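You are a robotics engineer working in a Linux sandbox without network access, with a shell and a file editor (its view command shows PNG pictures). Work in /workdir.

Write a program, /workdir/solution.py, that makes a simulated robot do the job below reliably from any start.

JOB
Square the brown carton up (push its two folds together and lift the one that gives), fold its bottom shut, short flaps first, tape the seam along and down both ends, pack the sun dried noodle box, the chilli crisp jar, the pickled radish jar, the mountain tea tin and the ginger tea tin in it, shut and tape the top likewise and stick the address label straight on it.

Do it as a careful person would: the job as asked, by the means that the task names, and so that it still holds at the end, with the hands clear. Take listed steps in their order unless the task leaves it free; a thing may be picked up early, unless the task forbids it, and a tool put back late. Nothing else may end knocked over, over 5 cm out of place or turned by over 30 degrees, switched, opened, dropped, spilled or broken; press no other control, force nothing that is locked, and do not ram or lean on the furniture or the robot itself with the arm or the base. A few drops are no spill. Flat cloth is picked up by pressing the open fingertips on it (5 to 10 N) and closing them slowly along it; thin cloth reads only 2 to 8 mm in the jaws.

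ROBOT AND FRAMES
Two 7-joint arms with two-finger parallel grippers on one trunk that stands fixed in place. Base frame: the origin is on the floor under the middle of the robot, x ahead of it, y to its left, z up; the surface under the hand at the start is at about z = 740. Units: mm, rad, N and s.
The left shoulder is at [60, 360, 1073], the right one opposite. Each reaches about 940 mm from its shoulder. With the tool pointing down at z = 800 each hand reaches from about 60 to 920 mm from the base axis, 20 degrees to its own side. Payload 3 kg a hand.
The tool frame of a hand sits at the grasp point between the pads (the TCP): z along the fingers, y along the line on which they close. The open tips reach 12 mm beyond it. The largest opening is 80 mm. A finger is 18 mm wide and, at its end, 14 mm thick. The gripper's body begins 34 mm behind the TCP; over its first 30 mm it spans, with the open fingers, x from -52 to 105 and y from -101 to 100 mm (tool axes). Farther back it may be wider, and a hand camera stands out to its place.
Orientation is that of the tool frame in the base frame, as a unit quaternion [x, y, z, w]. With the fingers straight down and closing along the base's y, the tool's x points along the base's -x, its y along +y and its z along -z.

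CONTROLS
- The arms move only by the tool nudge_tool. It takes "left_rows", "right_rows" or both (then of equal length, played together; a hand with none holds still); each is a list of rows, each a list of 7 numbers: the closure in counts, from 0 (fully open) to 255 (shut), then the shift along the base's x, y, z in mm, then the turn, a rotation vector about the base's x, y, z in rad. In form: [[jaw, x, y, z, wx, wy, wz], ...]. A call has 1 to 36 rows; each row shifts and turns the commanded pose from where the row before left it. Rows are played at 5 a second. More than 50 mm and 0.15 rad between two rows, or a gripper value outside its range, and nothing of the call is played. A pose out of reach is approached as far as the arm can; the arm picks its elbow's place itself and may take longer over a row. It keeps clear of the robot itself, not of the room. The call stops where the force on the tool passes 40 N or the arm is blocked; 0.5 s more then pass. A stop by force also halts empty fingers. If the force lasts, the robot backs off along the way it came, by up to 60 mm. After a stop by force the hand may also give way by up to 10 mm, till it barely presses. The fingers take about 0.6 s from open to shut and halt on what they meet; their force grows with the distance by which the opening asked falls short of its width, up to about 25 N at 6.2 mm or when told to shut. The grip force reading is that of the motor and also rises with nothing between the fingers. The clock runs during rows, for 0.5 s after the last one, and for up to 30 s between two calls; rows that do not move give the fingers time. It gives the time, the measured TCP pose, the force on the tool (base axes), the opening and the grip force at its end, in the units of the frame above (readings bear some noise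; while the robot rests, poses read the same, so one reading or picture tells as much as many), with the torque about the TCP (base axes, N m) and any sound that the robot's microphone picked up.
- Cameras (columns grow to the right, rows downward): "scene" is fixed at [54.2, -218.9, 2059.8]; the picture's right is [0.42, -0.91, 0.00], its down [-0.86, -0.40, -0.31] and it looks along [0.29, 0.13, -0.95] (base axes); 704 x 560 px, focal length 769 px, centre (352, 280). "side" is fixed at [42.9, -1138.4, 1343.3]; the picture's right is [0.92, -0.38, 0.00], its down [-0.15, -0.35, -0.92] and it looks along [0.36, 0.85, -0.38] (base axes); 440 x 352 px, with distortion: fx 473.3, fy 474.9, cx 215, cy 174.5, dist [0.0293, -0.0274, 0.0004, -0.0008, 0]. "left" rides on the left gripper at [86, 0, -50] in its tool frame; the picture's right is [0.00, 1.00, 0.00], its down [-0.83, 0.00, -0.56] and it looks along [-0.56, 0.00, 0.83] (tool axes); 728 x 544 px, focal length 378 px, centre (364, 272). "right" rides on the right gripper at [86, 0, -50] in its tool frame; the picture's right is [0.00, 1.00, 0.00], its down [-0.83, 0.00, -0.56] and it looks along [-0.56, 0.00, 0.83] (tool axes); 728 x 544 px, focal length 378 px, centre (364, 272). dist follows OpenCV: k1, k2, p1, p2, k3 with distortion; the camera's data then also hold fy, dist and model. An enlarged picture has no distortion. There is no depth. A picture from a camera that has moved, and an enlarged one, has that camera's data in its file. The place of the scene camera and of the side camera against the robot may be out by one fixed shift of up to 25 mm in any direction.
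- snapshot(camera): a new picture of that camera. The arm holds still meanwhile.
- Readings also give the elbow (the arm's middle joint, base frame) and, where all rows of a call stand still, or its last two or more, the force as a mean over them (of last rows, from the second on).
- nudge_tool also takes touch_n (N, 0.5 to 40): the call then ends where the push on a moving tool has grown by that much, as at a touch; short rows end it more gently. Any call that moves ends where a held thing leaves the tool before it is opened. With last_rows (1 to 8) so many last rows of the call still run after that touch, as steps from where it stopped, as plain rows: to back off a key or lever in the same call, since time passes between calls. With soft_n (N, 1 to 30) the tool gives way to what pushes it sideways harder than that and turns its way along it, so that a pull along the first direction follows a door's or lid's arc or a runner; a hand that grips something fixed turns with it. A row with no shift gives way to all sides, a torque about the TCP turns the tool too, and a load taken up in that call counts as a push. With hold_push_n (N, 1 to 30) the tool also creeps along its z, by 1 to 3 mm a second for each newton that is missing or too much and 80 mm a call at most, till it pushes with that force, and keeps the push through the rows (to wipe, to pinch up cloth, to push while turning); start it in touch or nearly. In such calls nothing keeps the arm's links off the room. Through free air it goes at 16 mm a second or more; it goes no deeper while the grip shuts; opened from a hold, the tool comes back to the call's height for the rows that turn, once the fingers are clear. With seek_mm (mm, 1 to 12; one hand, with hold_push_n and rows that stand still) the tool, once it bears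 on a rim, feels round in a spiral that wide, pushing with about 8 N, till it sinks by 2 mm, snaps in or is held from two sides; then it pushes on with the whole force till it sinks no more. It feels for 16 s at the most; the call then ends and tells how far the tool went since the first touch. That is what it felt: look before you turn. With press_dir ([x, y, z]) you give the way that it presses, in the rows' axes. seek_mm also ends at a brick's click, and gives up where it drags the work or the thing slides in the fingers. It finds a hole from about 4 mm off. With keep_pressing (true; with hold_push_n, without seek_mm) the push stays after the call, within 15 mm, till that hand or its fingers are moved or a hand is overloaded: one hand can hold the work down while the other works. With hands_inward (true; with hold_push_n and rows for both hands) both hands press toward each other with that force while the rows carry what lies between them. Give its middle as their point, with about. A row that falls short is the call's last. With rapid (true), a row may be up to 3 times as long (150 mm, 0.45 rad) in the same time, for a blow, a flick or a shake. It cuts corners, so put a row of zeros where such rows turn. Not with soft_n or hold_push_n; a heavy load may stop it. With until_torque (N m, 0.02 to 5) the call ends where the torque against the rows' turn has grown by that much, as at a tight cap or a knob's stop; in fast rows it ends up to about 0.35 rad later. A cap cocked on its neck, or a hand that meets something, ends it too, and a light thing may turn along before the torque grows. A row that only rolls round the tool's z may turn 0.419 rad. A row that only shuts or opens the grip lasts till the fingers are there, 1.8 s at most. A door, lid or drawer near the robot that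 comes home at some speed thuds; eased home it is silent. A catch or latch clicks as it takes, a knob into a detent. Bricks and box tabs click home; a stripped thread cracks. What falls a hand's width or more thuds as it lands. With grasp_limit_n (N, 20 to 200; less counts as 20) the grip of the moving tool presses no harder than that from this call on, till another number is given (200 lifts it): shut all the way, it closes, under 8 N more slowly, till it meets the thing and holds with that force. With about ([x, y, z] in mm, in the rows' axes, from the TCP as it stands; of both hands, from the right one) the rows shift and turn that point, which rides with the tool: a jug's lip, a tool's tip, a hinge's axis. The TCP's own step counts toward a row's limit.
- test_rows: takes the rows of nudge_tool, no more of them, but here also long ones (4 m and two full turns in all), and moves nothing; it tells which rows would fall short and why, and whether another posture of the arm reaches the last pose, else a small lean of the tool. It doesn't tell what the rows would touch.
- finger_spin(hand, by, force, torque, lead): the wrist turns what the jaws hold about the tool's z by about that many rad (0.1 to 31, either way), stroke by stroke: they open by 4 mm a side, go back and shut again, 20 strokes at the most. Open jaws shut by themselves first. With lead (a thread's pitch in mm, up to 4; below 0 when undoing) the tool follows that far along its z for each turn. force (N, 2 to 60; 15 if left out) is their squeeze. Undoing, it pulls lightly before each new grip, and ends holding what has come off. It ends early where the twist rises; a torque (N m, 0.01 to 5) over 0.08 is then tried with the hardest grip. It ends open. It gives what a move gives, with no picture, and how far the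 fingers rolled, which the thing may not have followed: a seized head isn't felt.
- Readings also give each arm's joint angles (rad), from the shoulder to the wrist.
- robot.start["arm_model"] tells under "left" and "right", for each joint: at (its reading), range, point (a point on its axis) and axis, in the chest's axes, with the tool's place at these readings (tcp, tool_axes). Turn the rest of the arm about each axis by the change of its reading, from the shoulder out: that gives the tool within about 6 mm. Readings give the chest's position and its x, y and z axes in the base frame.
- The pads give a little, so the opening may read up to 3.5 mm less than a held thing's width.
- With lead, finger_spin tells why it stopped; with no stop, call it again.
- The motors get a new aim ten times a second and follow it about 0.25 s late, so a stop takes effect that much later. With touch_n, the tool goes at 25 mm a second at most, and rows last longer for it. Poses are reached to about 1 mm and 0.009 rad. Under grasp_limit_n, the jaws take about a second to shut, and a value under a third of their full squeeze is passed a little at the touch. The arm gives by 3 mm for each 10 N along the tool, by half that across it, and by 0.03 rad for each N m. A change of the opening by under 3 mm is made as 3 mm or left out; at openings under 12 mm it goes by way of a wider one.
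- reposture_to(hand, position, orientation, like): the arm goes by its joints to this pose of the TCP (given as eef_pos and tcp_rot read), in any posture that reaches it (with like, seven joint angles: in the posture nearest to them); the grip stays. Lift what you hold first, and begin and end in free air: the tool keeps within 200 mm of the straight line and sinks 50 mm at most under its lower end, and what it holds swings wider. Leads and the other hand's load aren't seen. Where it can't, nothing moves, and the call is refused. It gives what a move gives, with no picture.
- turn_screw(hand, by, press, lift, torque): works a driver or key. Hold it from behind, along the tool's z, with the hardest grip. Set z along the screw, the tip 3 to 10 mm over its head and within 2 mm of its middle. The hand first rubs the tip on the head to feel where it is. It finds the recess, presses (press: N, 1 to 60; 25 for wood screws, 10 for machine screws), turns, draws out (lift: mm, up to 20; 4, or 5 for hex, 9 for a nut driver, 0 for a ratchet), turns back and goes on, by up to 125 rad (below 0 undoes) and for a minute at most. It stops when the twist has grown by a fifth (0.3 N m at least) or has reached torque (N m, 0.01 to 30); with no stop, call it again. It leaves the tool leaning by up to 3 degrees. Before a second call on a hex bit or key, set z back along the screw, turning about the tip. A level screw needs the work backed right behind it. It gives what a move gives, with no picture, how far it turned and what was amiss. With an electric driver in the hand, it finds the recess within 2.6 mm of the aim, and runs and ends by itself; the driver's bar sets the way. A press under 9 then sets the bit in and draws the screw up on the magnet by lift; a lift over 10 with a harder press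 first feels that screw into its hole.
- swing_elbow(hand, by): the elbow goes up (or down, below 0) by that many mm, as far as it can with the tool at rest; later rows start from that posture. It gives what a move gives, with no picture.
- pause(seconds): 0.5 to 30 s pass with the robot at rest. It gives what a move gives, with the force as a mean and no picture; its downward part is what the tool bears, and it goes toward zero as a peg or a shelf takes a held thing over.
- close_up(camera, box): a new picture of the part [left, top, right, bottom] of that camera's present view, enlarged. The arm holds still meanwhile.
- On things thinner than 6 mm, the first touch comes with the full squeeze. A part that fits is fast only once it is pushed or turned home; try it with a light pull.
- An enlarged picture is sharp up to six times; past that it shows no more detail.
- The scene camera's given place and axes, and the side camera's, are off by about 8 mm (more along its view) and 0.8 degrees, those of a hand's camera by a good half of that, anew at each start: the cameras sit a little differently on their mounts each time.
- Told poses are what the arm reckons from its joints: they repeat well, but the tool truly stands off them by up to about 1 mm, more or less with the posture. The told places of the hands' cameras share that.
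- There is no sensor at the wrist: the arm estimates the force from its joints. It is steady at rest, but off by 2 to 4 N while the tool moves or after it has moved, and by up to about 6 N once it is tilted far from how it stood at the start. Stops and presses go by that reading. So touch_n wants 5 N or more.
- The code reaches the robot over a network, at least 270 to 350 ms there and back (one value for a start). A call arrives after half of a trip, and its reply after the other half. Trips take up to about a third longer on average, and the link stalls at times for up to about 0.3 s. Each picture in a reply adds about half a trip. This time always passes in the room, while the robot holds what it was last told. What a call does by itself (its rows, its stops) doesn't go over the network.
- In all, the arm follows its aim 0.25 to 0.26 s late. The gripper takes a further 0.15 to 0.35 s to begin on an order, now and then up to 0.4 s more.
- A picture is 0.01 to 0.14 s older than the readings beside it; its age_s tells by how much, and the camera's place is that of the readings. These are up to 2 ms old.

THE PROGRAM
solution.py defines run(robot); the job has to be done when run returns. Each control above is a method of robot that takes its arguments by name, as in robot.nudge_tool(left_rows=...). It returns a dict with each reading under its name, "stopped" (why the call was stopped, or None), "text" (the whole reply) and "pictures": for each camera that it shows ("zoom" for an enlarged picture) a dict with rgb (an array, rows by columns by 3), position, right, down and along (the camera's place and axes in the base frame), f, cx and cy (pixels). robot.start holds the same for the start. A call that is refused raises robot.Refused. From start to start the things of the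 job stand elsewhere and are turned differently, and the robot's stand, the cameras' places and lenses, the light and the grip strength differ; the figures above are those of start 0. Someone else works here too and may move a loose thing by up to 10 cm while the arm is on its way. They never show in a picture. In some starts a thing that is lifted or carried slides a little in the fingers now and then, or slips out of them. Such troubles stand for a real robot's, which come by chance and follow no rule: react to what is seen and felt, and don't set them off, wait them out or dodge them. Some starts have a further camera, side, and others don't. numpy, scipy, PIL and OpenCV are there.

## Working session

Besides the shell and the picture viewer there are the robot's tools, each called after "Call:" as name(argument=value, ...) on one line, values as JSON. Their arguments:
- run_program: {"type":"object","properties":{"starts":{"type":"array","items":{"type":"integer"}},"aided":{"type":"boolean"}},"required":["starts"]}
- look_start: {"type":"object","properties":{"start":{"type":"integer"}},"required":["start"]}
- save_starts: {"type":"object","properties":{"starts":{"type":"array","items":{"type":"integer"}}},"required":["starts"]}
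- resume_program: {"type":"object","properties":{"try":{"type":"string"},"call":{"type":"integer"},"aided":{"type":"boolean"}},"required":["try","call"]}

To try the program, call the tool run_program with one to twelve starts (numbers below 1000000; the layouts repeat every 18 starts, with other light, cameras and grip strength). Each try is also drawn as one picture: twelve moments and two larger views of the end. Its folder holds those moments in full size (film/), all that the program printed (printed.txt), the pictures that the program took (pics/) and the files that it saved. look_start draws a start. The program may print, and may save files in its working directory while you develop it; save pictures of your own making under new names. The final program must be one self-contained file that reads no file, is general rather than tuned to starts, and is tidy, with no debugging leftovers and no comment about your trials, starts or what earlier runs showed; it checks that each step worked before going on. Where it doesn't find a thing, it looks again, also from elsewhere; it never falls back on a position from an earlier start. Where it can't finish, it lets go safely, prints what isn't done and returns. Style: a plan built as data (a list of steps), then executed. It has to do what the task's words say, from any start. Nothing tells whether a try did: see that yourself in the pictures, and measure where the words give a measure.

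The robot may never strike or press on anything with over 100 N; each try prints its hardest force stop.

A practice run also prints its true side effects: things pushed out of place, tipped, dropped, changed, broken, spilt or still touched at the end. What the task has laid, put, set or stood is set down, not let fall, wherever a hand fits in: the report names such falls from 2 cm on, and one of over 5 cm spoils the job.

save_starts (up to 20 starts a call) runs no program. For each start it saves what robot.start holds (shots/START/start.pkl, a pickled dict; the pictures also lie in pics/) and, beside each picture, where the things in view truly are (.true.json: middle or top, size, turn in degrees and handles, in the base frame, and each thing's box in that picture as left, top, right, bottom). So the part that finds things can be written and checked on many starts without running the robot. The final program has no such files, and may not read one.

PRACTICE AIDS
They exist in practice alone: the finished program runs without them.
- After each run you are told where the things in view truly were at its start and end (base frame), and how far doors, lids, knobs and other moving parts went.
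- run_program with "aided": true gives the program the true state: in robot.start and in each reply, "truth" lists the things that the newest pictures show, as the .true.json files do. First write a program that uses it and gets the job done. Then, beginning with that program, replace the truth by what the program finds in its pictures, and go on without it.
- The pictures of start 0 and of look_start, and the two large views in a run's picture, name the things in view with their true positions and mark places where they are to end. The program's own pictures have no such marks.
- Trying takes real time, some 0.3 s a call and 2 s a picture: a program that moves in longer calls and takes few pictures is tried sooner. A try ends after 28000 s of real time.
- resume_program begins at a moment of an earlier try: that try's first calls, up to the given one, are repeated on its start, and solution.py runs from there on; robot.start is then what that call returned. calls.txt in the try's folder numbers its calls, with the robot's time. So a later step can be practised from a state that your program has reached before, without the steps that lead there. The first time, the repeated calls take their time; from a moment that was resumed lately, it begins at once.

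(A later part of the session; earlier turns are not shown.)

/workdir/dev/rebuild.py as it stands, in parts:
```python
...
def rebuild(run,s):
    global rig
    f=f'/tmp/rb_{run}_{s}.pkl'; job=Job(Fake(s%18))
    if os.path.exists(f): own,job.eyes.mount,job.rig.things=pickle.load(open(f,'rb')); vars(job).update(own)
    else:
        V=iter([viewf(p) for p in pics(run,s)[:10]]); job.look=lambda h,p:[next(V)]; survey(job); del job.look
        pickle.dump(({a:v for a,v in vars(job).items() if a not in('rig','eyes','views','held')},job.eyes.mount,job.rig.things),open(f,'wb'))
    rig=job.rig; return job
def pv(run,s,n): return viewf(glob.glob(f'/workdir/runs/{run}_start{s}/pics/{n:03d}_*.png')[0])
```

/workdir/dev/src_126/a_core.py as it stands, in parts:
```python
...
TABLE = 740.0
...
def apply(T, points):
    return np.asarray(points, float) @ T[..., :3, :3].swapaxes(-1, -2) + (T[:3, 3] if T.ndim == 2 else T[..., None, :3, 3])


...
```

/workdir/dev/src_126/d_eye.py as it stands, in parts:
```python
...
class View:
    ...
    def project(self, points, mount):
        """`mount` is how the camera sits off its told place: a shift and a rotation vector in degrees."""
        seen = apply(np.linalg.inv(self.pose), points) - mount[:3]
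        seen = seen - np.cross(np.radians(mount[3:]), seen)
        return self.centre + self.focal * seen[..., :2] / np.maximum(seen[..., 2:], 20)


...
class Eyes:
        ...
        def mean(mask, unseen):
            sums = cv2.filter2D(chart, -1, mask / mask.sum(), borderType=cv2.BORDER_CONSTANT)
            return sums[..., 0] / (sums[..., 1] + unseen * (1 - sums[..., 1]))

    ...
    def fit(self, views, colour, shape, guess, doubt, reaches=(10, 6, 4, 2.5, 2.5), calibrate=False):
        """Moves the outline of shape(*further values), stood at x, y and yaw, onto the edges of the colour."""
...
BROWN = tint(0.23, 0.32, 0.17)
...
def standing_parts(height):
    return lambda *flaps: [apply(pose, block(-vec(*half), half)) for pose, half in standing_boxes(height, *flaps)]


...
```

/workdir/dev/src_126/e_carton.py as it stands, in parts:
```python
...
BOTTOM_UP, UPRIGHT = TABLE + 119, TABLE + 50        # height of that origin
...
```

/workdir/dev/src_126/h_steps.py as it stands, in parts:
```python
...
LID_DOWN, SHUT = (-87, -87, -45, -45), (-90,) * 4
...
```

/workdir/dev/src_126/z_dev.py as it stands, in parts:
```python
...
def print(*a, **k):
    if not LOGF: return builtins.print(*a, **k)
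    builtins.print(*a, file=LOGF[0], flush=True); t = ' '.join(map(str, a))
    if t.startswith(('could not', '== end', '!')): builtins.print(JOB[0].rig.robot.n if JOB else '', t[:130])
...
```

```bash
cd /workdir; python3 -c "
from PIL import Image
import glob
fs=sorted(glob.glob('runs/126_start197/pics/*.png'))[-6:]
W=Image.new('RGB',(728*3,544*2))
for k,f in enumerate(fs): W.paste(Image.open(f),(728*(k//2),544*(k%2)))
W.resize((1638,816)).save('pics/f197.png'); print(fs)
"; cat src/d_eye.py; cat dev/rebuild.py
```

```text
['runs/126_start197/pics/675_left.png', 'runs/126_start197/pics/680_right.png', 'runs/126_start197/pics/686_left.png', 'runs/126_start197/pics/691_right.png', 'runs/126_start197/pics/696_left.png', 'runs/126_start197/pics/702_right.png']


# ---------------------------------------------------------------- seeing

def block(low, high):
    """The corners of a box."""
    return np.array([(x, y, z) for x in (low[0], high[0]) for y in (low[1], high[1]) for z in (low[2], high[2])], float)


def drum(radius, low, high):
    return np.array([(*np.multiply(radius, cos_sin(a)), z) for a in range(0, 360, 15) for z in (low, high)])


def ramp(values, zero, one):
    return np.clip((values - zero) / (one - zero), 0, 1)


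def tint(red, yellow, spread):
    """How near a pixel's tone (redness, yellowness, brightness; the table's is 0) comes to this colour."""
    return lambda tone: ramp(np.hypot(tone[..., 0] - red, tone[..., 1] - yellow), spread * 1.5, spread * 0.5)


def either(*colours):
    return lambda tone: np.max([colour(tone) for colour in colours], axis=0)


class View:
    """A picture of a hand's camera, taken with the jaws open."""

    def __init__(self, hand, picture):
        self.hand, self.focal, self.centre = hand, picture['f'], vec(picture['cx'] - 0.5, picture['cy'] - 0.5)
        self.pose = shift(*picture['position'])
        self.pose[:3, :3] = np.column_stack([picture['right'], picture['down'], picture['along']])
        red, green, blue = np.log(cv2.GaussianBlur(np.float32(picture['rgb']), (0, 0), 0.7) + 4).transpose(2, 0, 1)
        tone = np.dstack([red - green, green - blue, green])
        rows, columns = np.indices(green.shape)
        self.open = np.float32((rows < self.centre[1] + 0.27 * self.focal) | (abs(columns - self.centre[0]) < 0.32 * self.focal))
        grey = tone[(np.abs(tone[..., :2]).max(-1) < 0.14) & (green > 4.4) & (self.open > 0)]
        grey = grey[grey[:, :2].sum(1) < np.percentile(grey[:, :2].sum(1), 70)] if len(grey) > 99 else vec(0, 0, 5)[None]
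        self.tone = tone - np.float32(np.median(grey, axis=0))

    def project(self, points, mount):
        """`mount` is how the camera sits off its told place: a shift and a rotation vector in degrees."""
        seen = apply(np.linalg.inv(self.pose), points) - mount[:3]
        seen = seen - np.cross(np.radians(mount[3:]), seen)
        return self.centre + self.focal * seen[..., :2] / np.maximum(seen[..., 2:], 20)


def sample(image, pixels):
    return cv2.remap(image, np.float32(np.clip(pixels, -9, 9999)), None, cv2.INTER_LINEAR)


def outline_points(parts):
    """Points on the outline of convex parts in a picture: weights on their corners, and outward normals."""
    corners, cover = np.vstack(parts), np.zeros((1400, 1600), np.uint8)
    weights, normals, first = [], [], 0
    for part in parts:
        hull = cv2.convexHull(np.float32(part), returnPoints=False).ravel() + first
        cv2.fillConvexPoly(cover, np.int32(np.round((corners[hull] + 400) * 8)), 1, shift=3)
        for a, b in zip(hull, np.roll(hull, -1)):
            edge = corners[b] - corners[a]
            count = int(np.clip(np.linalg.norm(edge) / 4 + 0.5, 0, 200))
            for share in (np.arange(count) + 0.5) / max(count, 1):
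                weights.append(np.bincount([a, b], [1 - share, share], len(corners)))
                normals.append(unit([edge[1], -edge[0]]))
        first += len(part)
    weights, normals = np.reshape(weights, (-1, len(corners))), np.reshape(normals, (-1, 2))
    column, row = np.clip(np.int32(weights @ corners + 2.5 * normals + 400.5), 0, [1599, 1399]).T
    return weights[cover[row, column] == 0], normals[cover[row, column] == 0]


class Sight(NamedTuple):
    values: np.ndarray              # x, y, yaw and what else the shape takes
    support: float                  # the share of the outline at which the pictures show an edge

    @property
    def pose(self):
        return stand(*self.values[:3])


class Eyes:
    """Finds things in the pictures of the hands' cameras."""

    def __init__(self):
        self.mount = {hand: np.zeros(6) for hand in HANDS}

    def chart(self, views, colour, height, frame, size, cell):
        """A grid about the frame on a level plane; for each point its share of the colour and whether it is seen."""
        xs, ys = [np.arange(-half, half + 1, cell) for half in size]
        points = apply(frame, np.stack(np.broadcast_arrays(xs[:, None], ys[None], height), -1))
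        total = count = 0
        for view in views:
            pixels = view.project(points, self.mount[view.hand])
            seen = sample(view.open, pixels)
            total, count = total + seen * sample(np.float32(colour(view.tone)), pixels), count + seen
        return points, np.dstack([total / np.maximum(count, 0.5), np.minimum(count, 1)])

    def spot(self, views, colour, height, patches, rims, frame, size, yaws, cell=3, allowed=None):
        """Where level patches show most of the colour and their rims least: (x, y, yaw, contrast)."""
        def stencil(polygons, yaw):
            mask = np.zeros((2 * reach + 1,) * 2, np.float32)
            for polygon in polygons:
                hull = cv2.convexHull(np.float32(apply(turn(Z, yaw), polygon)[:, 1::-1] / cell + reach))
                cv2.fillConvexPoly(mask, np.int32(hull * 8), 1, shift=3)
            return mask

        def mean(mask, unseen):
            sums = cv2.filter2D(chart, -1, mask / mask.sum(), borderType=cv2.BORDER_CONSTANT)
            return sums[..., 0] / (sums[..., 1] + unseen * (1 - sums[..., 1]))

        points, chart = self.chart(views, colour, height, frame, size, cell)
        reach, best = int(np.linalg.norm(np.vstack(rims)[:, :2], axis=1).max() / cell) + 1, []
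        barred = 0 if allowed is None else 2 * ~allowed(points)
        for yaw in yaws:
            inside = stencil(patches, yaw)
            match = mean(inside, 0.5) - mean(stencil(rims, yaw) * (1 - inside), 0.04) - barred
            k = np.unravel_index(match.argmax(), match.shape)
            best.append((*points[k][:2], yaw_of(frame) + yaw, match[k]))
        return vec(*max(best, key=lambda found: found[3]))

    def fit(self, views, colour, shape, guess, doubt, reaches=(10, 6, 4, 2.5, 2.5), calibrate=False):
        """Moves the outline of shape(*further values), stood at x, y and yaw, onto the edges of the colour."""
        def corners(state, view):
            parts = apply(stand(*state[:3]), np.vstack(shape(*state[3:n])))
            return view.project(parts, state[n:].reshape(2, 6)[HANDS.index(view.hand)])

        n, maps = len(guess), [np.float32(colour(view.tone)) for view in views]
        state = prior = np.concatenate([guess, *self.mount.values()])
        doubt = np.r_[doubt, [4, 4, 4, 0.45, 0.45, 0.45] * 2][:n + 12 * calibrate]
        cuts = np.cumsum([len(part) for part in shape(*guess[3:])])[:-1]
        for reach in reaches:
            slopes, offsets, strengths, whole = [], [], [], 0
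            for view, image in zip(views, maps):
                here = corners(state, view)
                weights, normals = outline_points(np.split(here, cuts))
                steps = np.arange(-reach - 2.5, reach + 2.6, 0.5)
                across = (weights @ here)[:, None] + steps[:, None] * normals[:, None]
                seen = sample(view.open, across).min(1) > 0.9 if len(across) else []
                if np.any(seen):
                    whole = max(whole, len(seen))
                    drop = cv2.filter2D(sample(image, across[seen]), -1, vec(1, 1, 1, 1, 1, 0, -1, -1, -1, -1, -1)[None] / 5)
                    best = np.argmax(drop[:, 5:-5] * (1 - 0.3 * np.abs(steps[5:-5]) / reach), axis=1) + 5
                    moved = [corners(state + 0.1 * step, view) - here for step in np.eye(len(state))[:len(doubt)]]
                    slopes.append(np.einsum('pc,kcd,pd->pk', weights[seen], moved, normals[seen], optimize=True) / 0.1)
                    offsets.append(steps[best])
                    strengths.append(drop[np.arange(len(best)), best])
            if not slopes:
                return Sight(state[:n], 0)
            slopes, offsets, strengths = np.vstack(slopes), np.concatenate(offsets), np.concatenate(strengths)
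            change, drift = np.zeros(len(doubt)), (state - prior)[:len(doubt)]
            for scale in (reach, reach / 2, reach / 3, reach / 3):
                weighted = slopes.T * ramp(strengths, 0.2, 0.5) / (1 + ((offsets - slopes @ change) / scale) ** 2) / 4
                change = np.linalg.solve(weighted @ slopes + np.diag(doubt ** -2.0), weighted @ offsets - drift / doubt ** 2)
            state = state + np.r_[change, np.zeros(len(state) - len(doubt))]
        self.mount = dict(zip(HANDS, state[n:].reshape(2, 6)))
        shown = (strengths > 0.3) & (np.abs(offsets - slopes @ change) < 1.6)
        return Sight(state[:n], shown.sum() / max(len(shown), 0.8 * whole))


# ---------------------------------------------------------------- the things, as the cameras see them

def band(channel, zero, one):
    """A colour that grows with a mix of redness, yellowness and brightness."""
    return lambda tone: ramp(tone @ np.float32(channel), zero, one)


def all_of(*colours):
    return lambda tone: np.prod([colour(tone) for colour in colours], axis=0)


def solid(colour):
    """The colour with the gaps in its print filled."""
    return lambda tone: cv2.morphologyEx(np.float32(colour(tone)), cv2.MORPH_CLOSE, np.ones((21, 21)))


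REDNESS, YELLOWNESS, BRIGHTNESS = np.eye(3)
BROWN = tint(0.23, 0.32, 0.17)
RED = all_of(band(REDNESS, 0.35, 0.65), band((-0.15, 1, 0), 0.2, 0.08))
GREEN = band(REDNESS, -0.1, -0.3)
ORANGE = all_of(band(REDNESS, 0.42, 0.55), band(YELLOWNESS, 0.3, 0.45))
GOLD = all_of(band(REDNESS, 0.4, 0.3), band(REDNESS, -0.15, -0.05), either(
    band(YELLOWNESS, 0.4, 0.55), all_of(band(BRIGHTNESS, 0.3, 0.45), band(YELLOWNESS, 0.08, 0.18))))
BLUE = all_of(band((1, 1, 0), -0.25, -0.5), band(YELLOWNESS, -0.08, -0.2))
WHITE = all_of(band(BRIGHTNESS, 0, 0.3), tint(0, 0, 0.12))
GREY = all_of(band(BRIGHTNESS, -0.9, -0.6), tint(0, 0, 0.17))
WARM = band((1, 1, 0), 0.02, 0.09)


class Kind(NamedTuple):
    colour: object
    parts: list                     # convex bodies that show the colour, in the thing's frame on the table
    period: float                   # the turn after which it looks the same
    size: np.ndarray = None         # half sizes
    mark: object = None             # a colour that tells it from other things, if its own does not


TIN = [block((-21.7, -21.7, 0), (21.7, 21.7, 68))], 90, vec(23.5, 23.5, 34)
JAR = Kind(GOLD, [drum(23, 55, 64)], 10, vec(25, 25, 32))
KINDS = {
    'noodle box': Kind(either(BLUE, tint(0.06, 0.17, 0.09)), [block((-57, -21, 2), (57, 21, 40))], 180, vec(58, 22, 20),
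                       solid(BLUE)),
    'chilli jar': JAR, 'radish jar': JAR, 'mountain tin': Kind(GREEN, *TIN), 'ginger tin': Kind(ORANGE, *TIN),
    'gun': Kind(RED, [drum(36.2, 54, 55), block((-187.6, -36.3, 15), (-60.4, -18.3, 44))], 360),
    'label': Kind(WHITE, [block((-50, -31, 75), (50, 31, 75.5))], 180),
    'flat': Kind(BROWN, [np.array([(x, y, z) for x in (-118, 118) for y, z in
                                   ((168.4, 3), (168.4, 4), (30, 10), (-167.2, 13.5), (-167.2, 3))])], 180)}
GOODS = tuple(KINDS)[:5]
ROOM = stand(600, -100, 0), (480, 560)              # where the work may lie: frame and half sizes


def find(eyes, views, name, frame=ROOM[0], size=ROOM[1], allowed=None):
    """Seeks a thing in a part of the table. Of the yaws that look the same it gets the one nearest to the frame's."""
    def merit(sight):
        return sight.support + 0.2 * (sight.support > 0.3 and distance(sight.pose, frame) < 8)

    kind = KINDS[name]
    tops = [part[part[:, 2] > part[:, 2].max() - 11] for part in kind.parts]
    rims = [top + 9 * np.sign(top - top.mean(0)) for top in tops]
    yaws = np.arange(-kind.period / 2, kind.period / 2, 10 if kind.period <= 90 else 5) if kind.period > 10 else [0]
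    guess = eyes.spot(views, kind.mark or kind.colour, np.mean([top[:, 2].mean() for top in tops]), tops, rims,
                      frame, size, yaws, 4 if name in ('flat', 'gun') else 3, allowed)
    best, doubt = Sight(guess[:3], 0), (20, 20, 10 if len(yaws) > 1 else 0.01)
    nearby = [guess[:3] + sign * offset for offset in 15 * np.eye(3)[:2 + (len(yaws) > 1)] for sign in (1, -1)]
    for k, start in enumerate([guess[:3], np.r_[frame[:2, 3], yaw_of(frame)], *nearby]):
        if guess[3] > 0.2 and (k < 2 or best.support < 0.5):
            sight = eyes.fit(views, kind.colour, lambda: kind.parts, start, doubt, (12, 8, 5, 3, 2.5, 2.5))
            if merit(sight) > merit(best) and (allowed is None or allowed(sight.pose[:3, 3])):
                best = sight
    return best


def find_table(eyes, views, flat):
    """Its frame, in the middle of the near edge with x across that edge, and half its width."""
    def slab(half, near=0, far=140):
        return block((near, -half, -3), (far, half, 0))

    guess = eyes.spot(views, either(GREY, BROWN), 0, [slab(365)], [slab(405, -40)], flat, (600, 640), range(-45, 46, 3), 8,
                      lambda points: np.linalg.norm(points - flat[:3, 3], axis=-1) < 330)
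    return eyes.fit(views, GREY, lambda half: [slab(half, 0, 3000)], np.r_[guess[:3], 365], (30, 30, 10, 20), (20, 12, 6, 3))


def find_leaflet(eyes, views, table):
    """The middle of its foot, with x away from the robot."""
    guess = eyes.spot(views, all_of(WARM, GREY), 0, [block((0, -210, 0), (25, 210, 0))], [block((-20, -240, 0), (25, 240, 0))],
                      table @ shift(420), (130, 400), (-2, 0, 2), 3,
                      lambda points: (np.abs(apply(np.linalg.inv(table), points) - (420, -30, 0)) < 90).all(-1))
    plate = np.array([(x, y, z) for x, z in ((3, 0), (14, 30)) for y in (-210, 210)], float)
    return eyes.fit(views, WARM, lambda: [plate], guess[:3], (10, 20, 1), (6, 4, 2.5))


HINGES = [(turn(Z, 90) @ shift(102, 0, 44), 66.5), (turn(Z, -90) @ shift(102, 0, 44), 66.5),
          (shift(72, 0, 48), 96.3), (turn(Z, 180) @ shift(72, 0, 48), 96.3)]


def standing_boxes(height, *flaps):
    """A carton whose frame is that high over the table, with its left, right, far and near flaps leaning outward."""
    return [(shift(z=height / 2 + 24.5), (72.3, 101.3, height / 2 + 24.5))] + [
        (shift(z=height) @ hinge @ turn(Y, angle) @ shift(z=35.5), (2, half, 35.5)) for (hinge, half), angle in zip(HINGES, flaps)]


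def standing_parts(height):
    return lambda *flaps: [apply(pose, block(-vec(*half), half)) for pose, half in standing_boxes(height, *flaps)]


def lying_parts(shut):
    """A carton on its side, with its far end shut or open. Its upper wall lies `skew` to the left of the lower."""
    def shape(skew):
        shear = np.array([X, Y, (0, skew / 147, math.sqrt(max(1 - (skew / 140) ** 2, 0.01)))])
        return [part @ shear - skew / 2 * Y for part in parts]

    parts = [block((-46, -103.5, 0), (46, 103.5, 147)), block((-118, -98, 0), (52 if shut else 118, 98, 147)),
             block((-115, -103.5, 8), (46 if shut else 115, 103.5, 139))]
    return shape


def flap_angles(eyes, views, shape, values):
    """The carton's values, with each flap turned to where its outline covers the most brown and the least else."""
    def cover(view, parts):
        mask = np.zeros(view.open.shape, np.uint8)
        for part in parts:
            hull = cv2.convexHull(np.float32(view.project(apply(stand(*values[:3]), part), eyes.mount[view.hand])))
            cv2.fillConvexPoly(mask, np.int32(hull), 1)
        return mask > 0

    values, gains = values.copy(), [(BROWN(view.tone) - 0.5) * view.open for view in views]
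    for k in (2, 3, 0, 1) * 2:
        parts, angles = shape(*values[3:]), np.r_[values[3 + k], -85:120:10]
        free = [gain * ~cover(view, parts[:k + 1] + parts[k + 2:]) for view, gain in zip(views, gains)]
        scores = [sum(gain[cover(view, [shape(*[angle] * 4)[k + 1]])].sum() for view, gain in zip(views, free)) for angle in angles]
        values[3 + k] = angles[np.argmax(scores - 1.5 * np.abs(angles - angles[0]) - 150 * (angles != angles[0]))]
    return values


def find_carton(eyes, views, shape, guess, doubt):
    """Seeks the carton where it is expected, then all round that place."""
    def fitted(start, reaches):
        sights = [eyes.fit(views, BROWN, shape, start, doubt, reaches + (10, 6, 4, 2.5, 2.5))]
        if len(start) == 7:
            turned = flap_angles(eyes, views, shape, sights[0].values)
            sights += [eyes.fit(views, BROWN, shape, turned, doubt)] if any(turned != sights[0].values) else []
        return sights

    sights = fitted(guess, (16,))
    if max(sight.support for sight in sights) < 0.65:
        body = shape(*guess[3:])[0]
        rough = eyes.spot(views, BROWN, body[:, 2].mean(), [body], [body + 50 * np.sign(body)], stand(*guess[:3]),
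                          (330, 330), [0], 6)
        starts = [(*rough[:2], guess[2] + yaw) for yaw in (0, 20, -20, 40, -40)]
        for start in starts + [guess[:3] + sign * offset for offset in (35 * X, 35 * Y) for sign in (1, -1)]:
            sights += fitted(np.r_[start, guess[3:]], (40, 30, 20, 14))
    return max(sights, key=lambda sight: sight.support)
exec(open('/workdir/dev/views.py').read())
src=open('/workdir/src/g_job.py').read(); NS=dict(globals()); exec(src,NS); TRACK=NS['Job'].track
def pics(run,s): return [f for f in sorted(glob.glob(f'/workdir/runs/{run}_start{s}/pics/*.png'), key=lambda f:int(os.path.basename(f).split('_')[0])) if not os.path.basename(f).startswith('000')]
def rebuild(run,s):
    global rig
    f=f'/tmp/rb_{run}_{s}.pkl'; job=Job(Fake(s%18))
    if os.path.exists(f): own,job.eyes.mount,job.rig.things=pickle.load(open(f,'rb')); vars(job).update(own)
    else:
        V=iter([viewf(p) for p in pics(run,s)[:10]]); job.look=lambda h,p:[next(V)]; survey(job); del job.look
        pickle.dump(({a:v for a,v in vars(job).items() if a not in('rig','eyes','views','held')},job.eyes.mount,job.rig.things),open(f,'wb'))
    rig=job.rig; return job
def pv(run,s,n): return viewf(glob.glob(f'/workdir/runs/{run}_start{s}/pics/{n:03d}_*.png')[0])
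```

View /workdir/pics/f197.png

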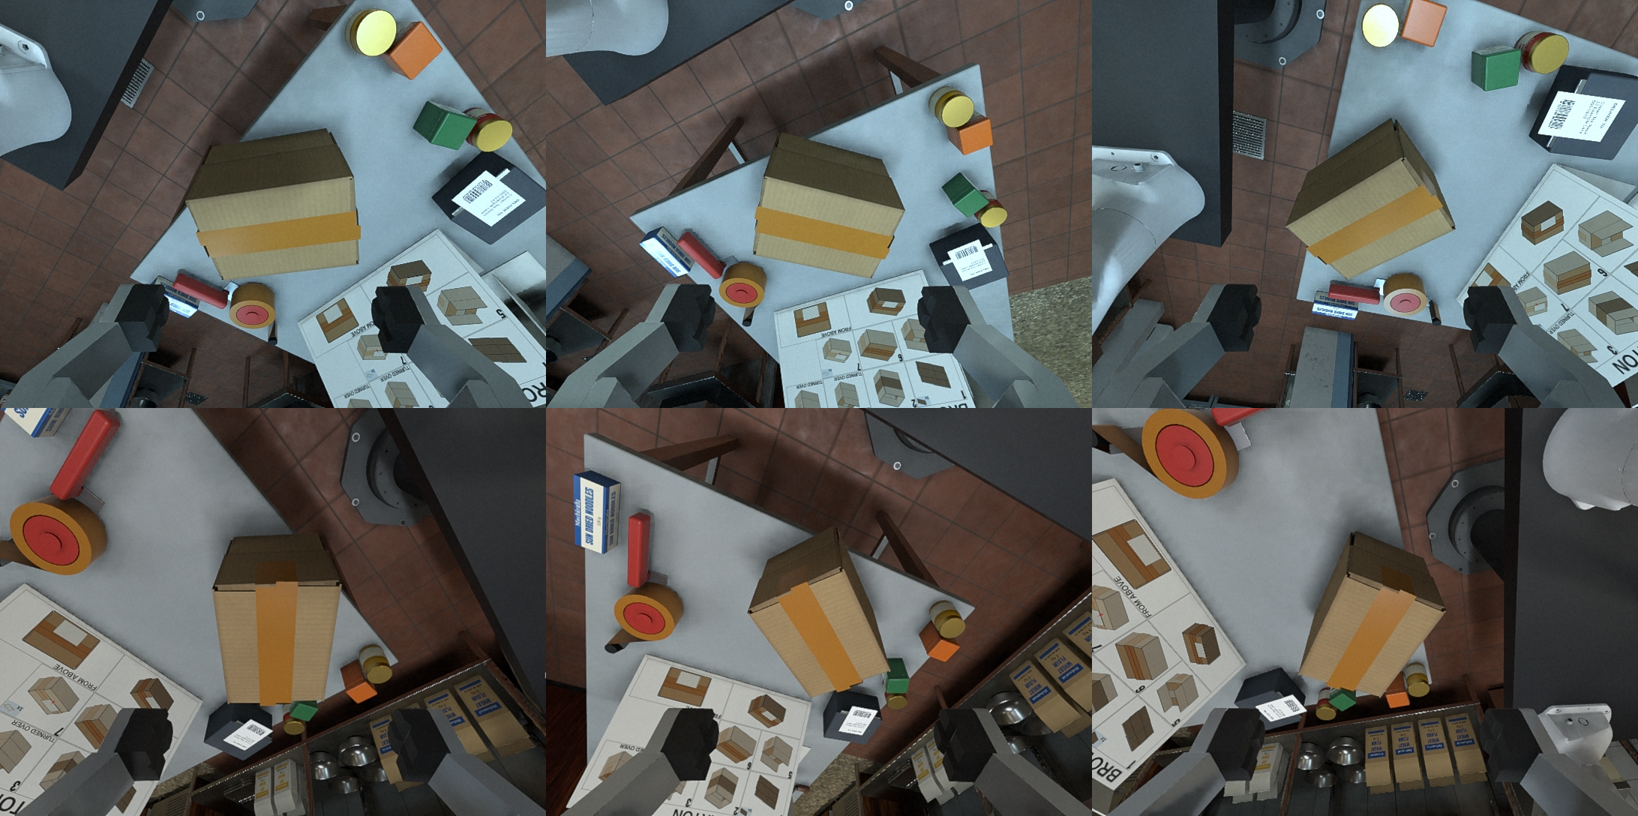

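```bash
cd /workdir; cat > /tmp/t197.py <<'E'
exec(open('/workdir/dev/rebuild.py').read())
import time
job=rebuild(126,197); print(job.eyes.mount)
V=[pv(126,197,n) for n in (675,680,686,691,696,702)]
shape=standing_parts(BOTTOM_UP-TABLE)
print(SHUT)
for vs in (V[:2],V[:4],V,V[:1],V[1:2]):
    s=job.eyes.fit(vs,BROWN,shape,np.r_[448,-213,-40,SHUT],np.r_[30,30,15,5,5,5,5],(16,10,6,4,2.5,2.5)); print(len(vs),s)
    if len(vs)==6: S=s
ims=[]
for v in V:
    im=np.uint8(np.dstack([BROWN(v.tone)*255]*3)).copy()
    for part in shape(*S.values[3:]):
        h=cv2.convexHull(np.float32(v.project(apply(S.pose,part),job.eyes.mount[v.hand])))
        cv2.polylines(im,[np.int32(h)],True,(0,0,255),1)
    ims.append(im)
    for name,p in (('lid',(-45,0,171)),('lid2',(45,20,171)),('near wall',(-72,0,90)),('end wall',(30,-101,90)),('tape',(0,0,171))):
        px=np.int32(v.project(apply(S.pose,np.array([p],float)),job.eyes.mount[v.hand])[0]); print(v.hand,name,np.round(v.tone[px[1]-2:px[1]+3,px[0]-2:px[0]+3].mean((0,1)),2),end='; ')
    print()
cv2.imwrite('/workdir/pics/b197.png',cv2.resize(np.vstack([np.hstack(ims[0::2]),np.hstack(ims[1::2])]),None,fx=.75,fy=.75,interpolation=cv2.INTER_AREA))
E
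time OMP_NUM_THREADS=1 python3 /tmp/t197.py; nproc
```

```text
{'left': array([  3.9,  -3.4, -13.3,  -0.3,  -0.3,  -0.5]), 'right': array([-1.4, -3.1, -1.8, -0.1, -0.5, -0. ])}
(-90, -90, -90, -90)
2 Sight(values=array([ 450.4, -211.2,  -40.3,  -90.4,  -89.9,  -81.4,  -90.5]), support=np.float64(0.3906810035842294))
4 Sight(values=array([ 450.6, -210.9,  -40.3,  -90.6,  -89.9,  -82. ,  -90.6]), support=np.float64(0.3604985618408437))
6 Sight(values=array([ 450.2, -211.1,  -40.2,  -90.5,  -89.9,  -81.6,  -92. ]), support=np.float64(0.49664879356568364))
1 Sight(values=array([ 446.3, -212.7,  -40.6,  -90. ,  -89.9,  -90. ,  -90. ]), support=np.float64(0.06115107913669065))
1 Sight(values=array([ 450.9, -210.6,  -40.3,  -90.3,  -90. ,  -82. ,  -92. ]), support=np.float64(0.7770034843205574))
left lid [-0.1  0.2  0.5]; left lid2 [-0.1  0.2  0.5]; left near wall [-0.   0.3 -0.5]; left end wall [-0.1  0.2  0.5]; left tape [0.1 0.7 0.4]; 
right lid [ 0.2  0.3 -0.1]; right lid2 [ 0.2  0.3 -0.2]; right near wall [ 0.2  0.3 -0.1]; right end wall [ 0.2  0.3 -1.1]; right tape [ 0.4  0.9 -0.3]; 
left lid [-0.1  0.2  0.5]; left lid2 [-0.1  0.2  0.5]; left near wall [-0.   0.2 -0.4]; left end wall [-0.1  0.2  0.5]; left tape [0.1 0.7 0.3]; 
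right lid [ 0.2  0.3 -0.1]; right lid2 [ 0.2  0.3 -0.1]; right near wall [ 0.2  0.3 -1. ]; right end wall [ 0.2  0.3 -1. ]; right tape [ 0.4  0.8 -0.3]; 
left lid [0.1 0.2 0.1]; left lid2 [0.1 0.2 0.2]; left near wall [ 0.2  0.3 -0.9]; left end wall [ 0.3  0.6 -0.1]; left tape [0.3 0.6 0. ]; 
right lid [ 0.2  0.3 -0.1]; right lid2 [ 0.2  0.3 -0.1]; right near wall [ 0.2  0.3 -0.1]; right end wall [ 0.2  0.3 -1.1]; right tape [ 0.4  0.8 -0.3]; 
2
real	0m16.987s
user	0m16.585s
sys	0m0.219s
```

View /workdir/pics/b197.png

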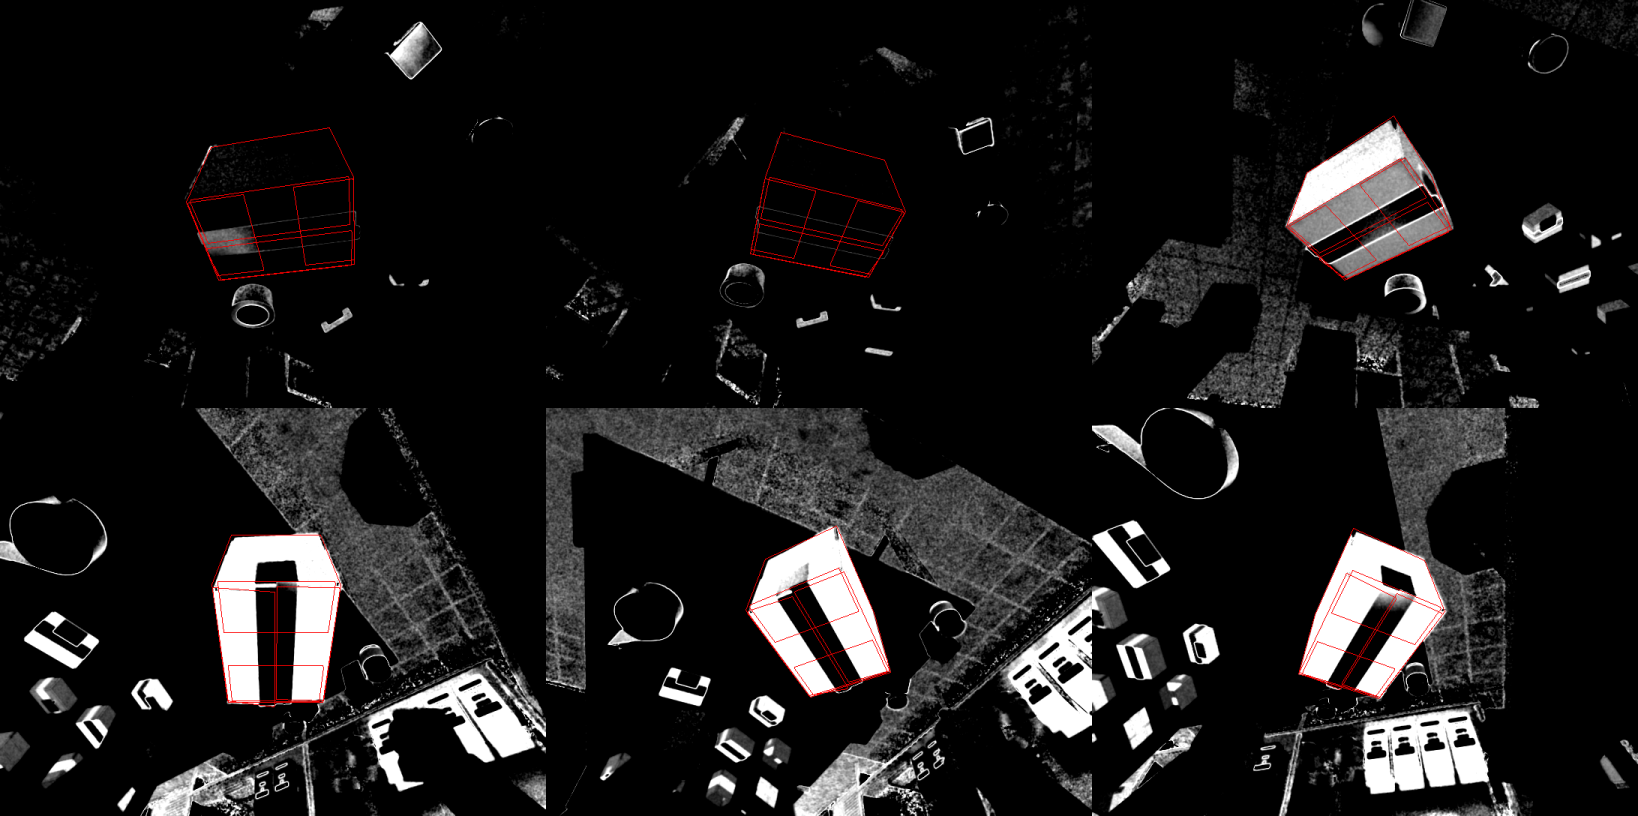

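```bash
cd /workdir; sed -n 1,378p src/h_steps.py
```

```text
# ---------------------------------------------------------------- steps: looking over the table and making room

def survey(job):
    """Finds everything, and how the cameras sit on their mounts."""
    rig, eyes = job.rig, job.eyes
    rig.things['unseen'] = [(shift(1300, 0, 700), (680, 3000, 305))]
    views = [view for hand in HANDS for view in job.look(hand, [shift(340, 200 * SIDE[hand], 1170) @ DOWN])]
    flat = find(eyes, views, 'flat')
    for hand in HANDS[::-1]:
        for bearing in (0, 90, -90, 180):
            views += job.look(hand, [look_pose(flat.pose[:3, 3], flat.values[2] + bearing + aside, elevation, 430)
                                     for elevation in (62, 72) for aside in (0, 25, -25)])
    flat = eyes.fit(views, BROWN, lambda: KINDS['flat'].parts, flat.values, (20, 20, 10), (14, 8, 5, 3, 2.5), True)
    table = find_table(eyes, views, flat.pose)
    job.table, job.half_width = table.pose, table.values[3]
    sights = {'flat': flat, 'leaflet': find_leaflet(eyes, views, job.table)}
    for name in ('flat', 'leaflet', 'gun', 'label') + GOODS:
        sight = sights.get(name) or job.seek(views, name, job.table @ shift(200), (300, job.half_width + 60))
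        if sight.support < 0.2:
            raise Trouble('the %s is not to be seen' % name)
        job.note(name, sight.pose)
    jars = [job.at[name] for name in GOODS[1:3]]
    jars.sort(key=lambda jar: -eyes.chart(views, RED, 50, jar, (30, 30), 3)[1][..., 0].mean())
    for name, jar in zip(GOODS[1:3], jars):
        job.note(name, jar)
    del rig.things['unseen']


WORK_STRIP = 168                    # the carton needs the table up to this far left of its middle
NOODLES = GOODS[0]


def grip_width(name):
    return 2 * KINDS[name].size[1]


def grip(name, yaw=0, offset=0):
    """The tool's pose in the frame of one of the goods. It is held by its top, since the hand does not fit into the carton."""
    return shift(z=42 if name == NOODLES else 58) @ turn(Z, yaw) @ shift(offset) @ DOWN


def yaws(name):
    return sorted(range(-180, 180, max(30, KINDS[name].period)), key=abs)


def grips(name):
    return [(yaw, offset) for offset in ((0, 11, -11) if 'tin' in name else (0,)) for yaw in yaws(name)]


def grip_room(name, poses, boxes):
    """For each pose of one of the goods, the room between the boxes and the hand in its best grip."""
    hand = np.vstack([fingers(grip_width(name) + 13), HAND_BODY[:9:4]])
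    centres = apply(np.reshape(poses, (-1, 1, 4, 4)) @ [grip(name, *way) for way in grips(name) if way[0] >= 0], hand[:, :3])
    return np.min([box_distance(box, centres, hand[:, 3]).min(-1) for box in boxes], axis=0).max(1)


def drawn_out(job):
    """Where the noodle box has to be for the hand to fit between it and the leaflet; None if it is there."""
    leaflet, box = job.at['leaflet'], job.at[NOODLES]
    x, y, _ = apply(np.linalg.inv(leaflet), box[:3, 3])
    return shift(*-leaflet[:3, 0] * (x + 90)) @ box if x > -81 and abs(y) < 290 else None


def standing_up(lying):
    ways = [(hand, camera, swing) for swing in (0, 18) for hand in HANDS for camera in (1, -1)]
    return Task(lambda goal: [stand_up(lying, goal, *way) for way in ways])


def can_stand(job, place, least=0.12):
    """Whether a hand could take the carton, if it lay at that place, and stand it up."""
    goal = stand(*place[:2, 3], yaw_of(place), UPRIGHT)
    return job.rig.choose(standing_up(lying_at(place)).variants(goal), WORK + GOODS, least, least)[1] is not None


def can_lie(job, place):
    return (job.inset(apply(place, [(-108, 90, 0), (-108, -90, 0)])) > 0
            and gap(job.rig.boxes(WORK), cloud((place @ shift(-20), (150, 104, 110)))) > 8 and can_stand(job, place))


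def blocks_noodles(job, flat):
    noodles = drawn_out(job)
    return noodles is not None and gap(bodies(NOODLES, noodles), filling(bodies('flat', flat))) < 5


def best_bench(job, leftmost):
    flat, fixed = job.at['flat'], job.rig.boxes(WORK + GOODS)
    places = [job.table @ stand(x, y, yaw, 0) for x in range(80, 240, 15) for y in range(-20, leftmost, 15) for yaw in (0, 5, 10, -10)]
    best = -0.4, None
    for place in sorted([flat] + places, key=lambda place: distance(place, flat)):
        cost = (0.03 * (place is not flat) + 0.001 * distance(place, flat) + 0.02 * blocks_noodles(job, place)
                + 0.0015 * max(0, job.on_table(place[:3, 3])[1] - 30))
        if best[0] + cost < 0.2 and gap(fixed, filling(bodies('flat', place))) > 5:
            score = job.rig.rate(square_up(place), WORK + GOODS, 0)[0]
            worth = np.interp(score, (0, 0.08, 0.2), (-0.1, 0.12, 0.2)) - cost
            if score > 0 and worth > best[0]:
                best = max(best, (worth - 0.06 * (not can_stand(job, place)), place), key=lambda option: option[0])
    return best[1]


def choose_bench(job):
    """Picks the place for squaring up, the flat's own or a better one near it, that leaves room for the goods."""
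    for leftmost in (90, 45, 15):
        job.bench = best_bench(job, leftmost)
        if job.bench is not None and arrangement(job) is not None:
            return
    raise OutOfReach('there is no place to square the carton up')


def waiting_place(job):
    """Where the flat leaves room for drawing the noodle box out."""
    places = [job.bench] + [blend(job.at['flat'], job.table @ shift(90), share) for share in np.linspace(0, 1, 11)]
    return next((place for place in places if not blocks_noodles(job, place)), places[-1])


class Yard:
    """The parts of the table where the goods may wait."""

    def __init__(self, job):
        needed = sweep(take_gun(job.at['gun'], 0))
        if 'flat' in job.at:
            path = [box for end in (job.at['flat'], job.bench) for share in np.linspace(0, 1, 4)
                    for box in bodies('flat', blend(waiting_place(job), end, share))]
            needed = np.vstack([needed, sweep(square_up(job.bench)), filling(path)])
        wider = 0.6 * (-170 - job.table[1, 3])
        self.job, self.needed, self.fixed = job, needed[needed[:, 2] - needed[:, 3] < TABLE + 80], job.rig.boxes(GROUND + GOODS)
        self.strip = job.table @ shift(250, wider / 2), (250, WORK_STRIP + wider / 2, 120)
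        self.verdicts = {}

    def aside(self, name, pose, margin):
        return gap([self.strip], filling(bodies(name, pose))) > margin and gap(bodies(name, pose), self.needed) > 7 + margin

    def handy(self, name, pose):
        job, own = self.job, filling(bodies(name, pose))
        reaches = [[np.linalg.norm((p[:3, 3] - arm.shoulder)[:2]) for p in (pose, job.at[name])] for arm in job.rig.arms.values()]
        return (any(315 < min(reach) and max(reach) < 740 for reach in reaches) and job.inset(own[:, :3]) > 8
                and gap(job.rig.things['leaflet'], np.array(beads(*apply(pose, [100 * Z, 260 * Z]), 115, 3))) > 0
                and gap(self.fixed + [(job.at['label'], (50, 31, 999))], own) > 12
                and grip_room(name, pose, self.fixed + [self.strip])[0] > 4)

    def spots(self, name, turns, sides):
        poses = [self.job.table @ stand(x, side * y, yaw, 0) for side in sides for x in [*range(33, 300, 10), *range(450, 560, 25)]
                 for y in range(166, 350, 10) for yaw in turns]
        return np.array([pose for pose in poses if self.aside(name, pose, 2) and self.handy(name, pose)]).reshape(-1, 4, 4)

    def reachable(self, name, goal):
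        job, key = self.job, (name, goal.tobytes())
        if key not in self.verdicts:
            start = drawn_out(job) if name == NOODLES and drawn_out(job) is not None else job.at[name]
            plan, options = good_moves(job, name, *aside_of(job, name, goal))
            self.verdicts[key] = any(job.rig.rate(moves, GROUND + GOODS, 0)[0] > 0
                                     and job.rig.rate(moves[6:], GROUND + GOODS, 0.1)[0] > 0.1
                                     for moves in (plan(start, *option) for option in options))
        return self.verdicts[key]


def arrangement(job):
    """A few moves, as (name, goal), that put the goods out of the way and leave room for the hand at each."""
    def others(at, names):
        return [box for name in names for box in bodies(name, at[name])]

    def room_in_turn(at):
        return min([grip_room(name, at[name], others(at, job.goods[k + 1:]) + yard.fixed + [yard.strip])[0]
                    for k, name in enumerate(job.goods)], default=np.inf)

    def draft(goal, whim, thrift):
        at, moves, tightest, coming = dict(job.at), [], 12, [] if goal is None else bodies(NOODLES, goal)
        for name in map(str, rng.permutation(small)):
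            own = bodies(name, at[name])
            blocks = coming and min(grip_room(NOODLES, goal, own)[0], gap(coming, filling(own))) < (8 if whim else 3)
            if name in astray or blocks or rng.random() < whim:
                near = others(at, set(job.goods) - {name})
                rooms = [box_distance(box, small_spots[:, :3, 3] + 20 * Z, 25) for box in near + coming]
                room = np.reshape(rooms, (-1, len(small_spots))).min(0, initial=30)
                k = np.argmax(np.minimum(room, rng.uniform(8, 30)) + rng.uniform(0, 3, len(room)) - thrift * remote(small_spots))
                tightest = min(tightest, room[k], *grip_room(name, [at[name], small_spots[k]], near + yard.fixed))
                at[name] = small_spots[k]
                moves.append((name, at[name]))
        if coming:
            tightest = min(tightest, gap(others(at, small), filling(coming)))
            at[NOODLES] = goal
            moves.append((NOODLES, goal))
        return min(tightest, room_in_turn(at)), moves

    def remote(poses):
        return job.on_table(poses[..., :3, 3])[..., 0] > 400

    rng, yard, small = np.random.default_rng(0), Yard(job), [name for name in job.goods if name != NOODLES]
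    astray = [name for name in job.goods if not yard.aside(name, job.at[name], -2)]
    if not astray and room_in_turn(job.at) > 3:
        return []
    small_spots = yard.spots('ginger tin', [0], [1])
    long_spots = yard.spots(NOODLES, (0, 90), (1, -1)) if NOODLES in astray else [None]
    styles = [(0, 30), (0, 8), (0.15, 30), (0.15, 8)] * (1 + 250 // (1 + len(long_spots))) * bool(len(small_spots))
    drafts = [draft(goal, *style) for goal in long_spots for style in styles]
    drafts = [(sum(3.5 + 3 * remote(goal) + 0.002 * distance(job.at[name], goal) for name, goal in moves) - tightest, moves)
              for tightest, moves in drafts if tightest > 3]
    drafts.sort(key=lambda costed: costed[0])
    return next((moves for _, moves in drafts if all(yard.reachable(*move) for move in moves[::-1])), None)


def aside_of(job, name, goal):
    """The destination of one of the goods on the table. It is carried low where nothing is in its way."""
    reach = np.hypot(*KINDS[name].size[:2])
    track = np.linspace([*job.at[name][:2, 3], TABLE + 60, reach], [*goal[:2, 3], TABLE + 60, reach], 40)
    return [goal @ turn(Z, yaw) for yaw in yaws(name)], TABLE + (32 if gap(job.rig.boxes(GROUND + (name,)), track) > 8 else 88)


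def good_moves(job, name, goals, height, aside=(0, 0)):
    """A plan for `approach`, and its options, that takes one of the goods to one of these poses at that height."""
    def plan(pose, hand, way, goal):
        under = min(0, box_distance((job.at['label'], (50, 31, 999)), pose[:3, 3], 36))
        spin = wrap(yaw_of(goal) - way[0] - first_yaw) + wrap(first_yaw - yaw_of(pose))
        return transfer(hand, pose @ grip(name, *way), grip_width(name), 1.5 * under * job.at['label'][:2, 0],
                        height + grip(name)[2, 3], spin, goal @ grip(name, 0, way[1]), aside)

    def fits(way):
        return gap(job.rig.things.get('carton', []), sweep(pick('left', job.at[name] @ grip(name, *way), 60))) > 4

    first_yaw = yaw_of(job.at[name])                # a closer look must not change the sense of a half turn
    options = [(hand, way, goal) for way in filter(fits, grips(name)) for goal in goals for hand in HANDS]
    return plan, sorted(options, key=lambda o: distance(job.at[name] @ grip(name, *o[1]), o[2] @ grip(name)) + 30 * abs(o[1][1]))


def move_good(job, name, destination, touching=GROUND):
    rig = job.rig
    (hand, way, goal), moves = job.approach(name, *good_moves(job, name, *destination), touching)
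    rig.play(moves[:3])
    job.held = Held(hand, name, from_above(set_down(hand, rig.aim[hand], grip_width(name), TABLE + 150)))
    rig.play(moves[3:])
    job.held = None
    return goal


def clear_goods(job, insist=True):
    moves = arrangement(job)
    if moves is None and insist:
        raise OutOfReach('there is no room to put the goods aside')
    for name, goal in moves or ():
        if name != NOODLES or drawn_out(job) is None:
            job.note(name, move_good(job, name, aside_of(job, name, goal)))


def hand_room(name, pose, boxes):
    """The room between the boxes and a hand that comes down to take the thing at that pose."""
    if name == 'gun':
        return gap(boxes, sweep(take_gun(pose, 0)))
    return max(gap(boxes, sweep(pick('left', pose @ grip(name, *way), grip_width(name)))) for way in grips(name))


def ways_to_slide(name):
    """Each is a kind of move, the tool's pose in the thing's frame, and the opening."""
    if name == 'gun':
        return ([(pull, gun_grasp(shift(-back), 0), 25) for back in (0, 30, 60)]
                + [(drag, shift(z=70) @ turn(Z, yaw) @ DOWN, 60) for yaw in (0, 90, -90)])
    end = 0 if 'jar' in name else KINDS[name].size[0] - 13
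    pulls = [(pull, shift(z=-abs(lean) / 7) @ grip(name, yaw, end * np.sign(lean)) @ turn(Y, lean), grip_width(name))
             for lean in (10, -10, 20, -20, 30, 40) for yaw in yaws(name)]
    return pulls + [(drag, shift(z=52) @ turn(Z, yaw) @ DOWN, 60) for yaw in (90, -90) if name == NOODLES]


def work_free(job, name, ignored=()):
    """If a thing is hemmed in, slides it to the nearest place where a hand can take it from above."""
    def clearance(move):
        return gap(boxes, filling(bodies(name, move @ pose)))

    if hand_room(name, job.at[name], job.rig.boxes(GROUND + ignored + (name,))) > 5:
        return
    pose, boxes = job.see(name), job.rig.boxes(GROUND + (name,))
    least = min(clearance(shift()), 3) - 1
    for length in (25, 40) if name == 'gun' else (25, 40, 60, 80, 100, 120):
        slides = [shift(*length * vec(*cos_sin(angle))) for angle in range(0, 360, 15)]
        slides = [slide for slide in slides if job.inset((slide @ pose)[None, :3, 3]) > 30
                  and all(clearance(blend(shift(), slide, share)) > least for share in np.linspace(0.1, 1, 7))
                  and hand_room(name, slide @ pose, boxes) > 8]
        slides.sort(key=lambda slide: -hand_room(name, slide @ pose, boxes))
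        for slide in slides[:4]:
            variants = [move(hand, pose @ tool, slide @ pose @ tool, opening)
                        for move, tool, opening in ways_to_slide(name) for hand in HANDS]
            index = job.rig.choose(variants, GROUND + (name,), 0.04, 0.2)[1]
            if index is not None:
                job.rig.perform([variants[index]], GROUND + (name,))
                job.note(name, slide @ pose)
                job.see(name)
                return


def make_room(job):
    for name in job.goods:
        to_be_drawn_out = name == NOODLES and 'flat' in job.at and drawn_out(job) is not None
        if not to_be_drawn_out:
            work_free(job, name, GOODS)
    clear_goods(job, insist=False)


def slide_flat(job, goal):
    """Where the flat lags behind the fingers, they aim past the goal."""
    for share in (1, 1.5, 1.5, 1.5, 1.5):
        flat = job.see('flat')
        if distance(flat, goal) < 7:
            return flat
        aim, pressed = blend(flat, goal, share), [shift(z=24) @ turn(Z, yaw) @ DOWN for yaw in (0, 90, -90)]
        job.rig.perform([drag(hand, flat @ tool, aim @ tool, 70) for tool in pressed for hand in HANDS[::-1]], WORK + (NOODLES,))
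        job.note('flat', goal)
    raise Trouble('the flat does not slide')


def make_way(job):
    if blocks_noodles(job, job.at['flat']):
        slide_flat(job, waiting_place(job))


def draw_out_noodles(job):
    def plan(box, hand, yaw):
        tool = shift(z=52) @ turn(Z, yaw) @ DOWN
        return drag(hand, box @ tool, goal @ tool, 60)

    for _ in range(3):
        goal = drawn_out(job)
        if goal is None:
            return
        job.rig.play(job.approach(NOODLES, plan, [(hand, yaw) for hand in HANDS for yaw in (90, -90)])[1])
        job.note(NOODLES, goal)
        job.see(NOODLES)
    raise Trouble('the noodle box does not slide')


# ---------------------------------------------------------------- steps on the carton

def square(job):
    if 'flat' in job.at:
        job.bench = slide_flat(job, job.bench)
        if job.rig.rate(square_up(job.bench), WORK + GOODS)[0] < 0.04:
            choose_bench(job)
            clear_goods(job)
            job.bench = slide_flat(job, job.bench)
        clear_goods(job)
        job.rig.perform([square_up(job.bench)])
        job.forget('flat')
        job.note_carton(lying_at(job.bench), STRAIGHT)
        job.see_carton(STRAIGHT)
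    if abs(job.skew) > 20:
        raise Trouble('the walls are not square')


SPREAD, SHORT_DOWN, SHORT_IN, LONG_UP = (75, 75, 68, 68), (-62, -62, 0, 0), (-50, -50, 68, 68), (-50, -50, 19, 19)
LID_DOWN, SHUT = (-87, -87, -45, -45), (-90,) * 4
SHORT_FLAPS = [Task(lambda carton, side=side: [fold_short_flap(carton, hand, side) for hand in HANDS[::side]]) for side in (-1, 1)]
TAPE = Task(lambda carton: [from_above(hold_lid(carton) + lay_tape(carton, 122, 22))], LID_DOWN, WORK + ('gun',), {'right': GUN_BODY})
GRIPPING = Task(lambda carton: carries(carton, carton))
EASY = {BOTTOM_UP: (415, -150, -30), UPRIGHT: (430, -220, -8)}      # x, y and yaw about which the arms work best
EASY_TAPING, EASY_TIPPING = (410, -150, -30), (470, -145, -5)
LEANS = (0, 8, -8, 16)                              # of the hand that takes the gun


def bending(first, last, long, wait=0):
    hands = [('right', 13), ('left', 0), ('left', 13)] if long else [(None, 0)]
    widest = max(first, last)
    return Task(lambda carton: [bend_flaps(carton, first, last, far, splay, wait) for far, splay in hands],
                (*SPREAD[:2], widest, widest) if long else (widest, widest, 0, 0))


def long_flaps(far=0, near=0, crease=0):
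    return Task(lambda carton: [fold_long_flaps(carton, hand, pitch, far, near, crease) for pitch in (0, 15) for hand in HANDS])


def taping(job, spare=18):
    """Fetching the gun and taping, with that much to spare of the right arm's reach."""
    return [Task(lambda carton: [take_gun(job.at['gun'], lean) for lean in LEANS], LID_DOWN, ('table', 'gun')),
            TAPE._replace(variants=lambda carton: TAPE.variants(shift(spare, spare / 2) @ carton)), TAPE]


def do(job, task):
    job.stage([task], EASY[round(job.carton[2, 3])])
    job.do(task)
```

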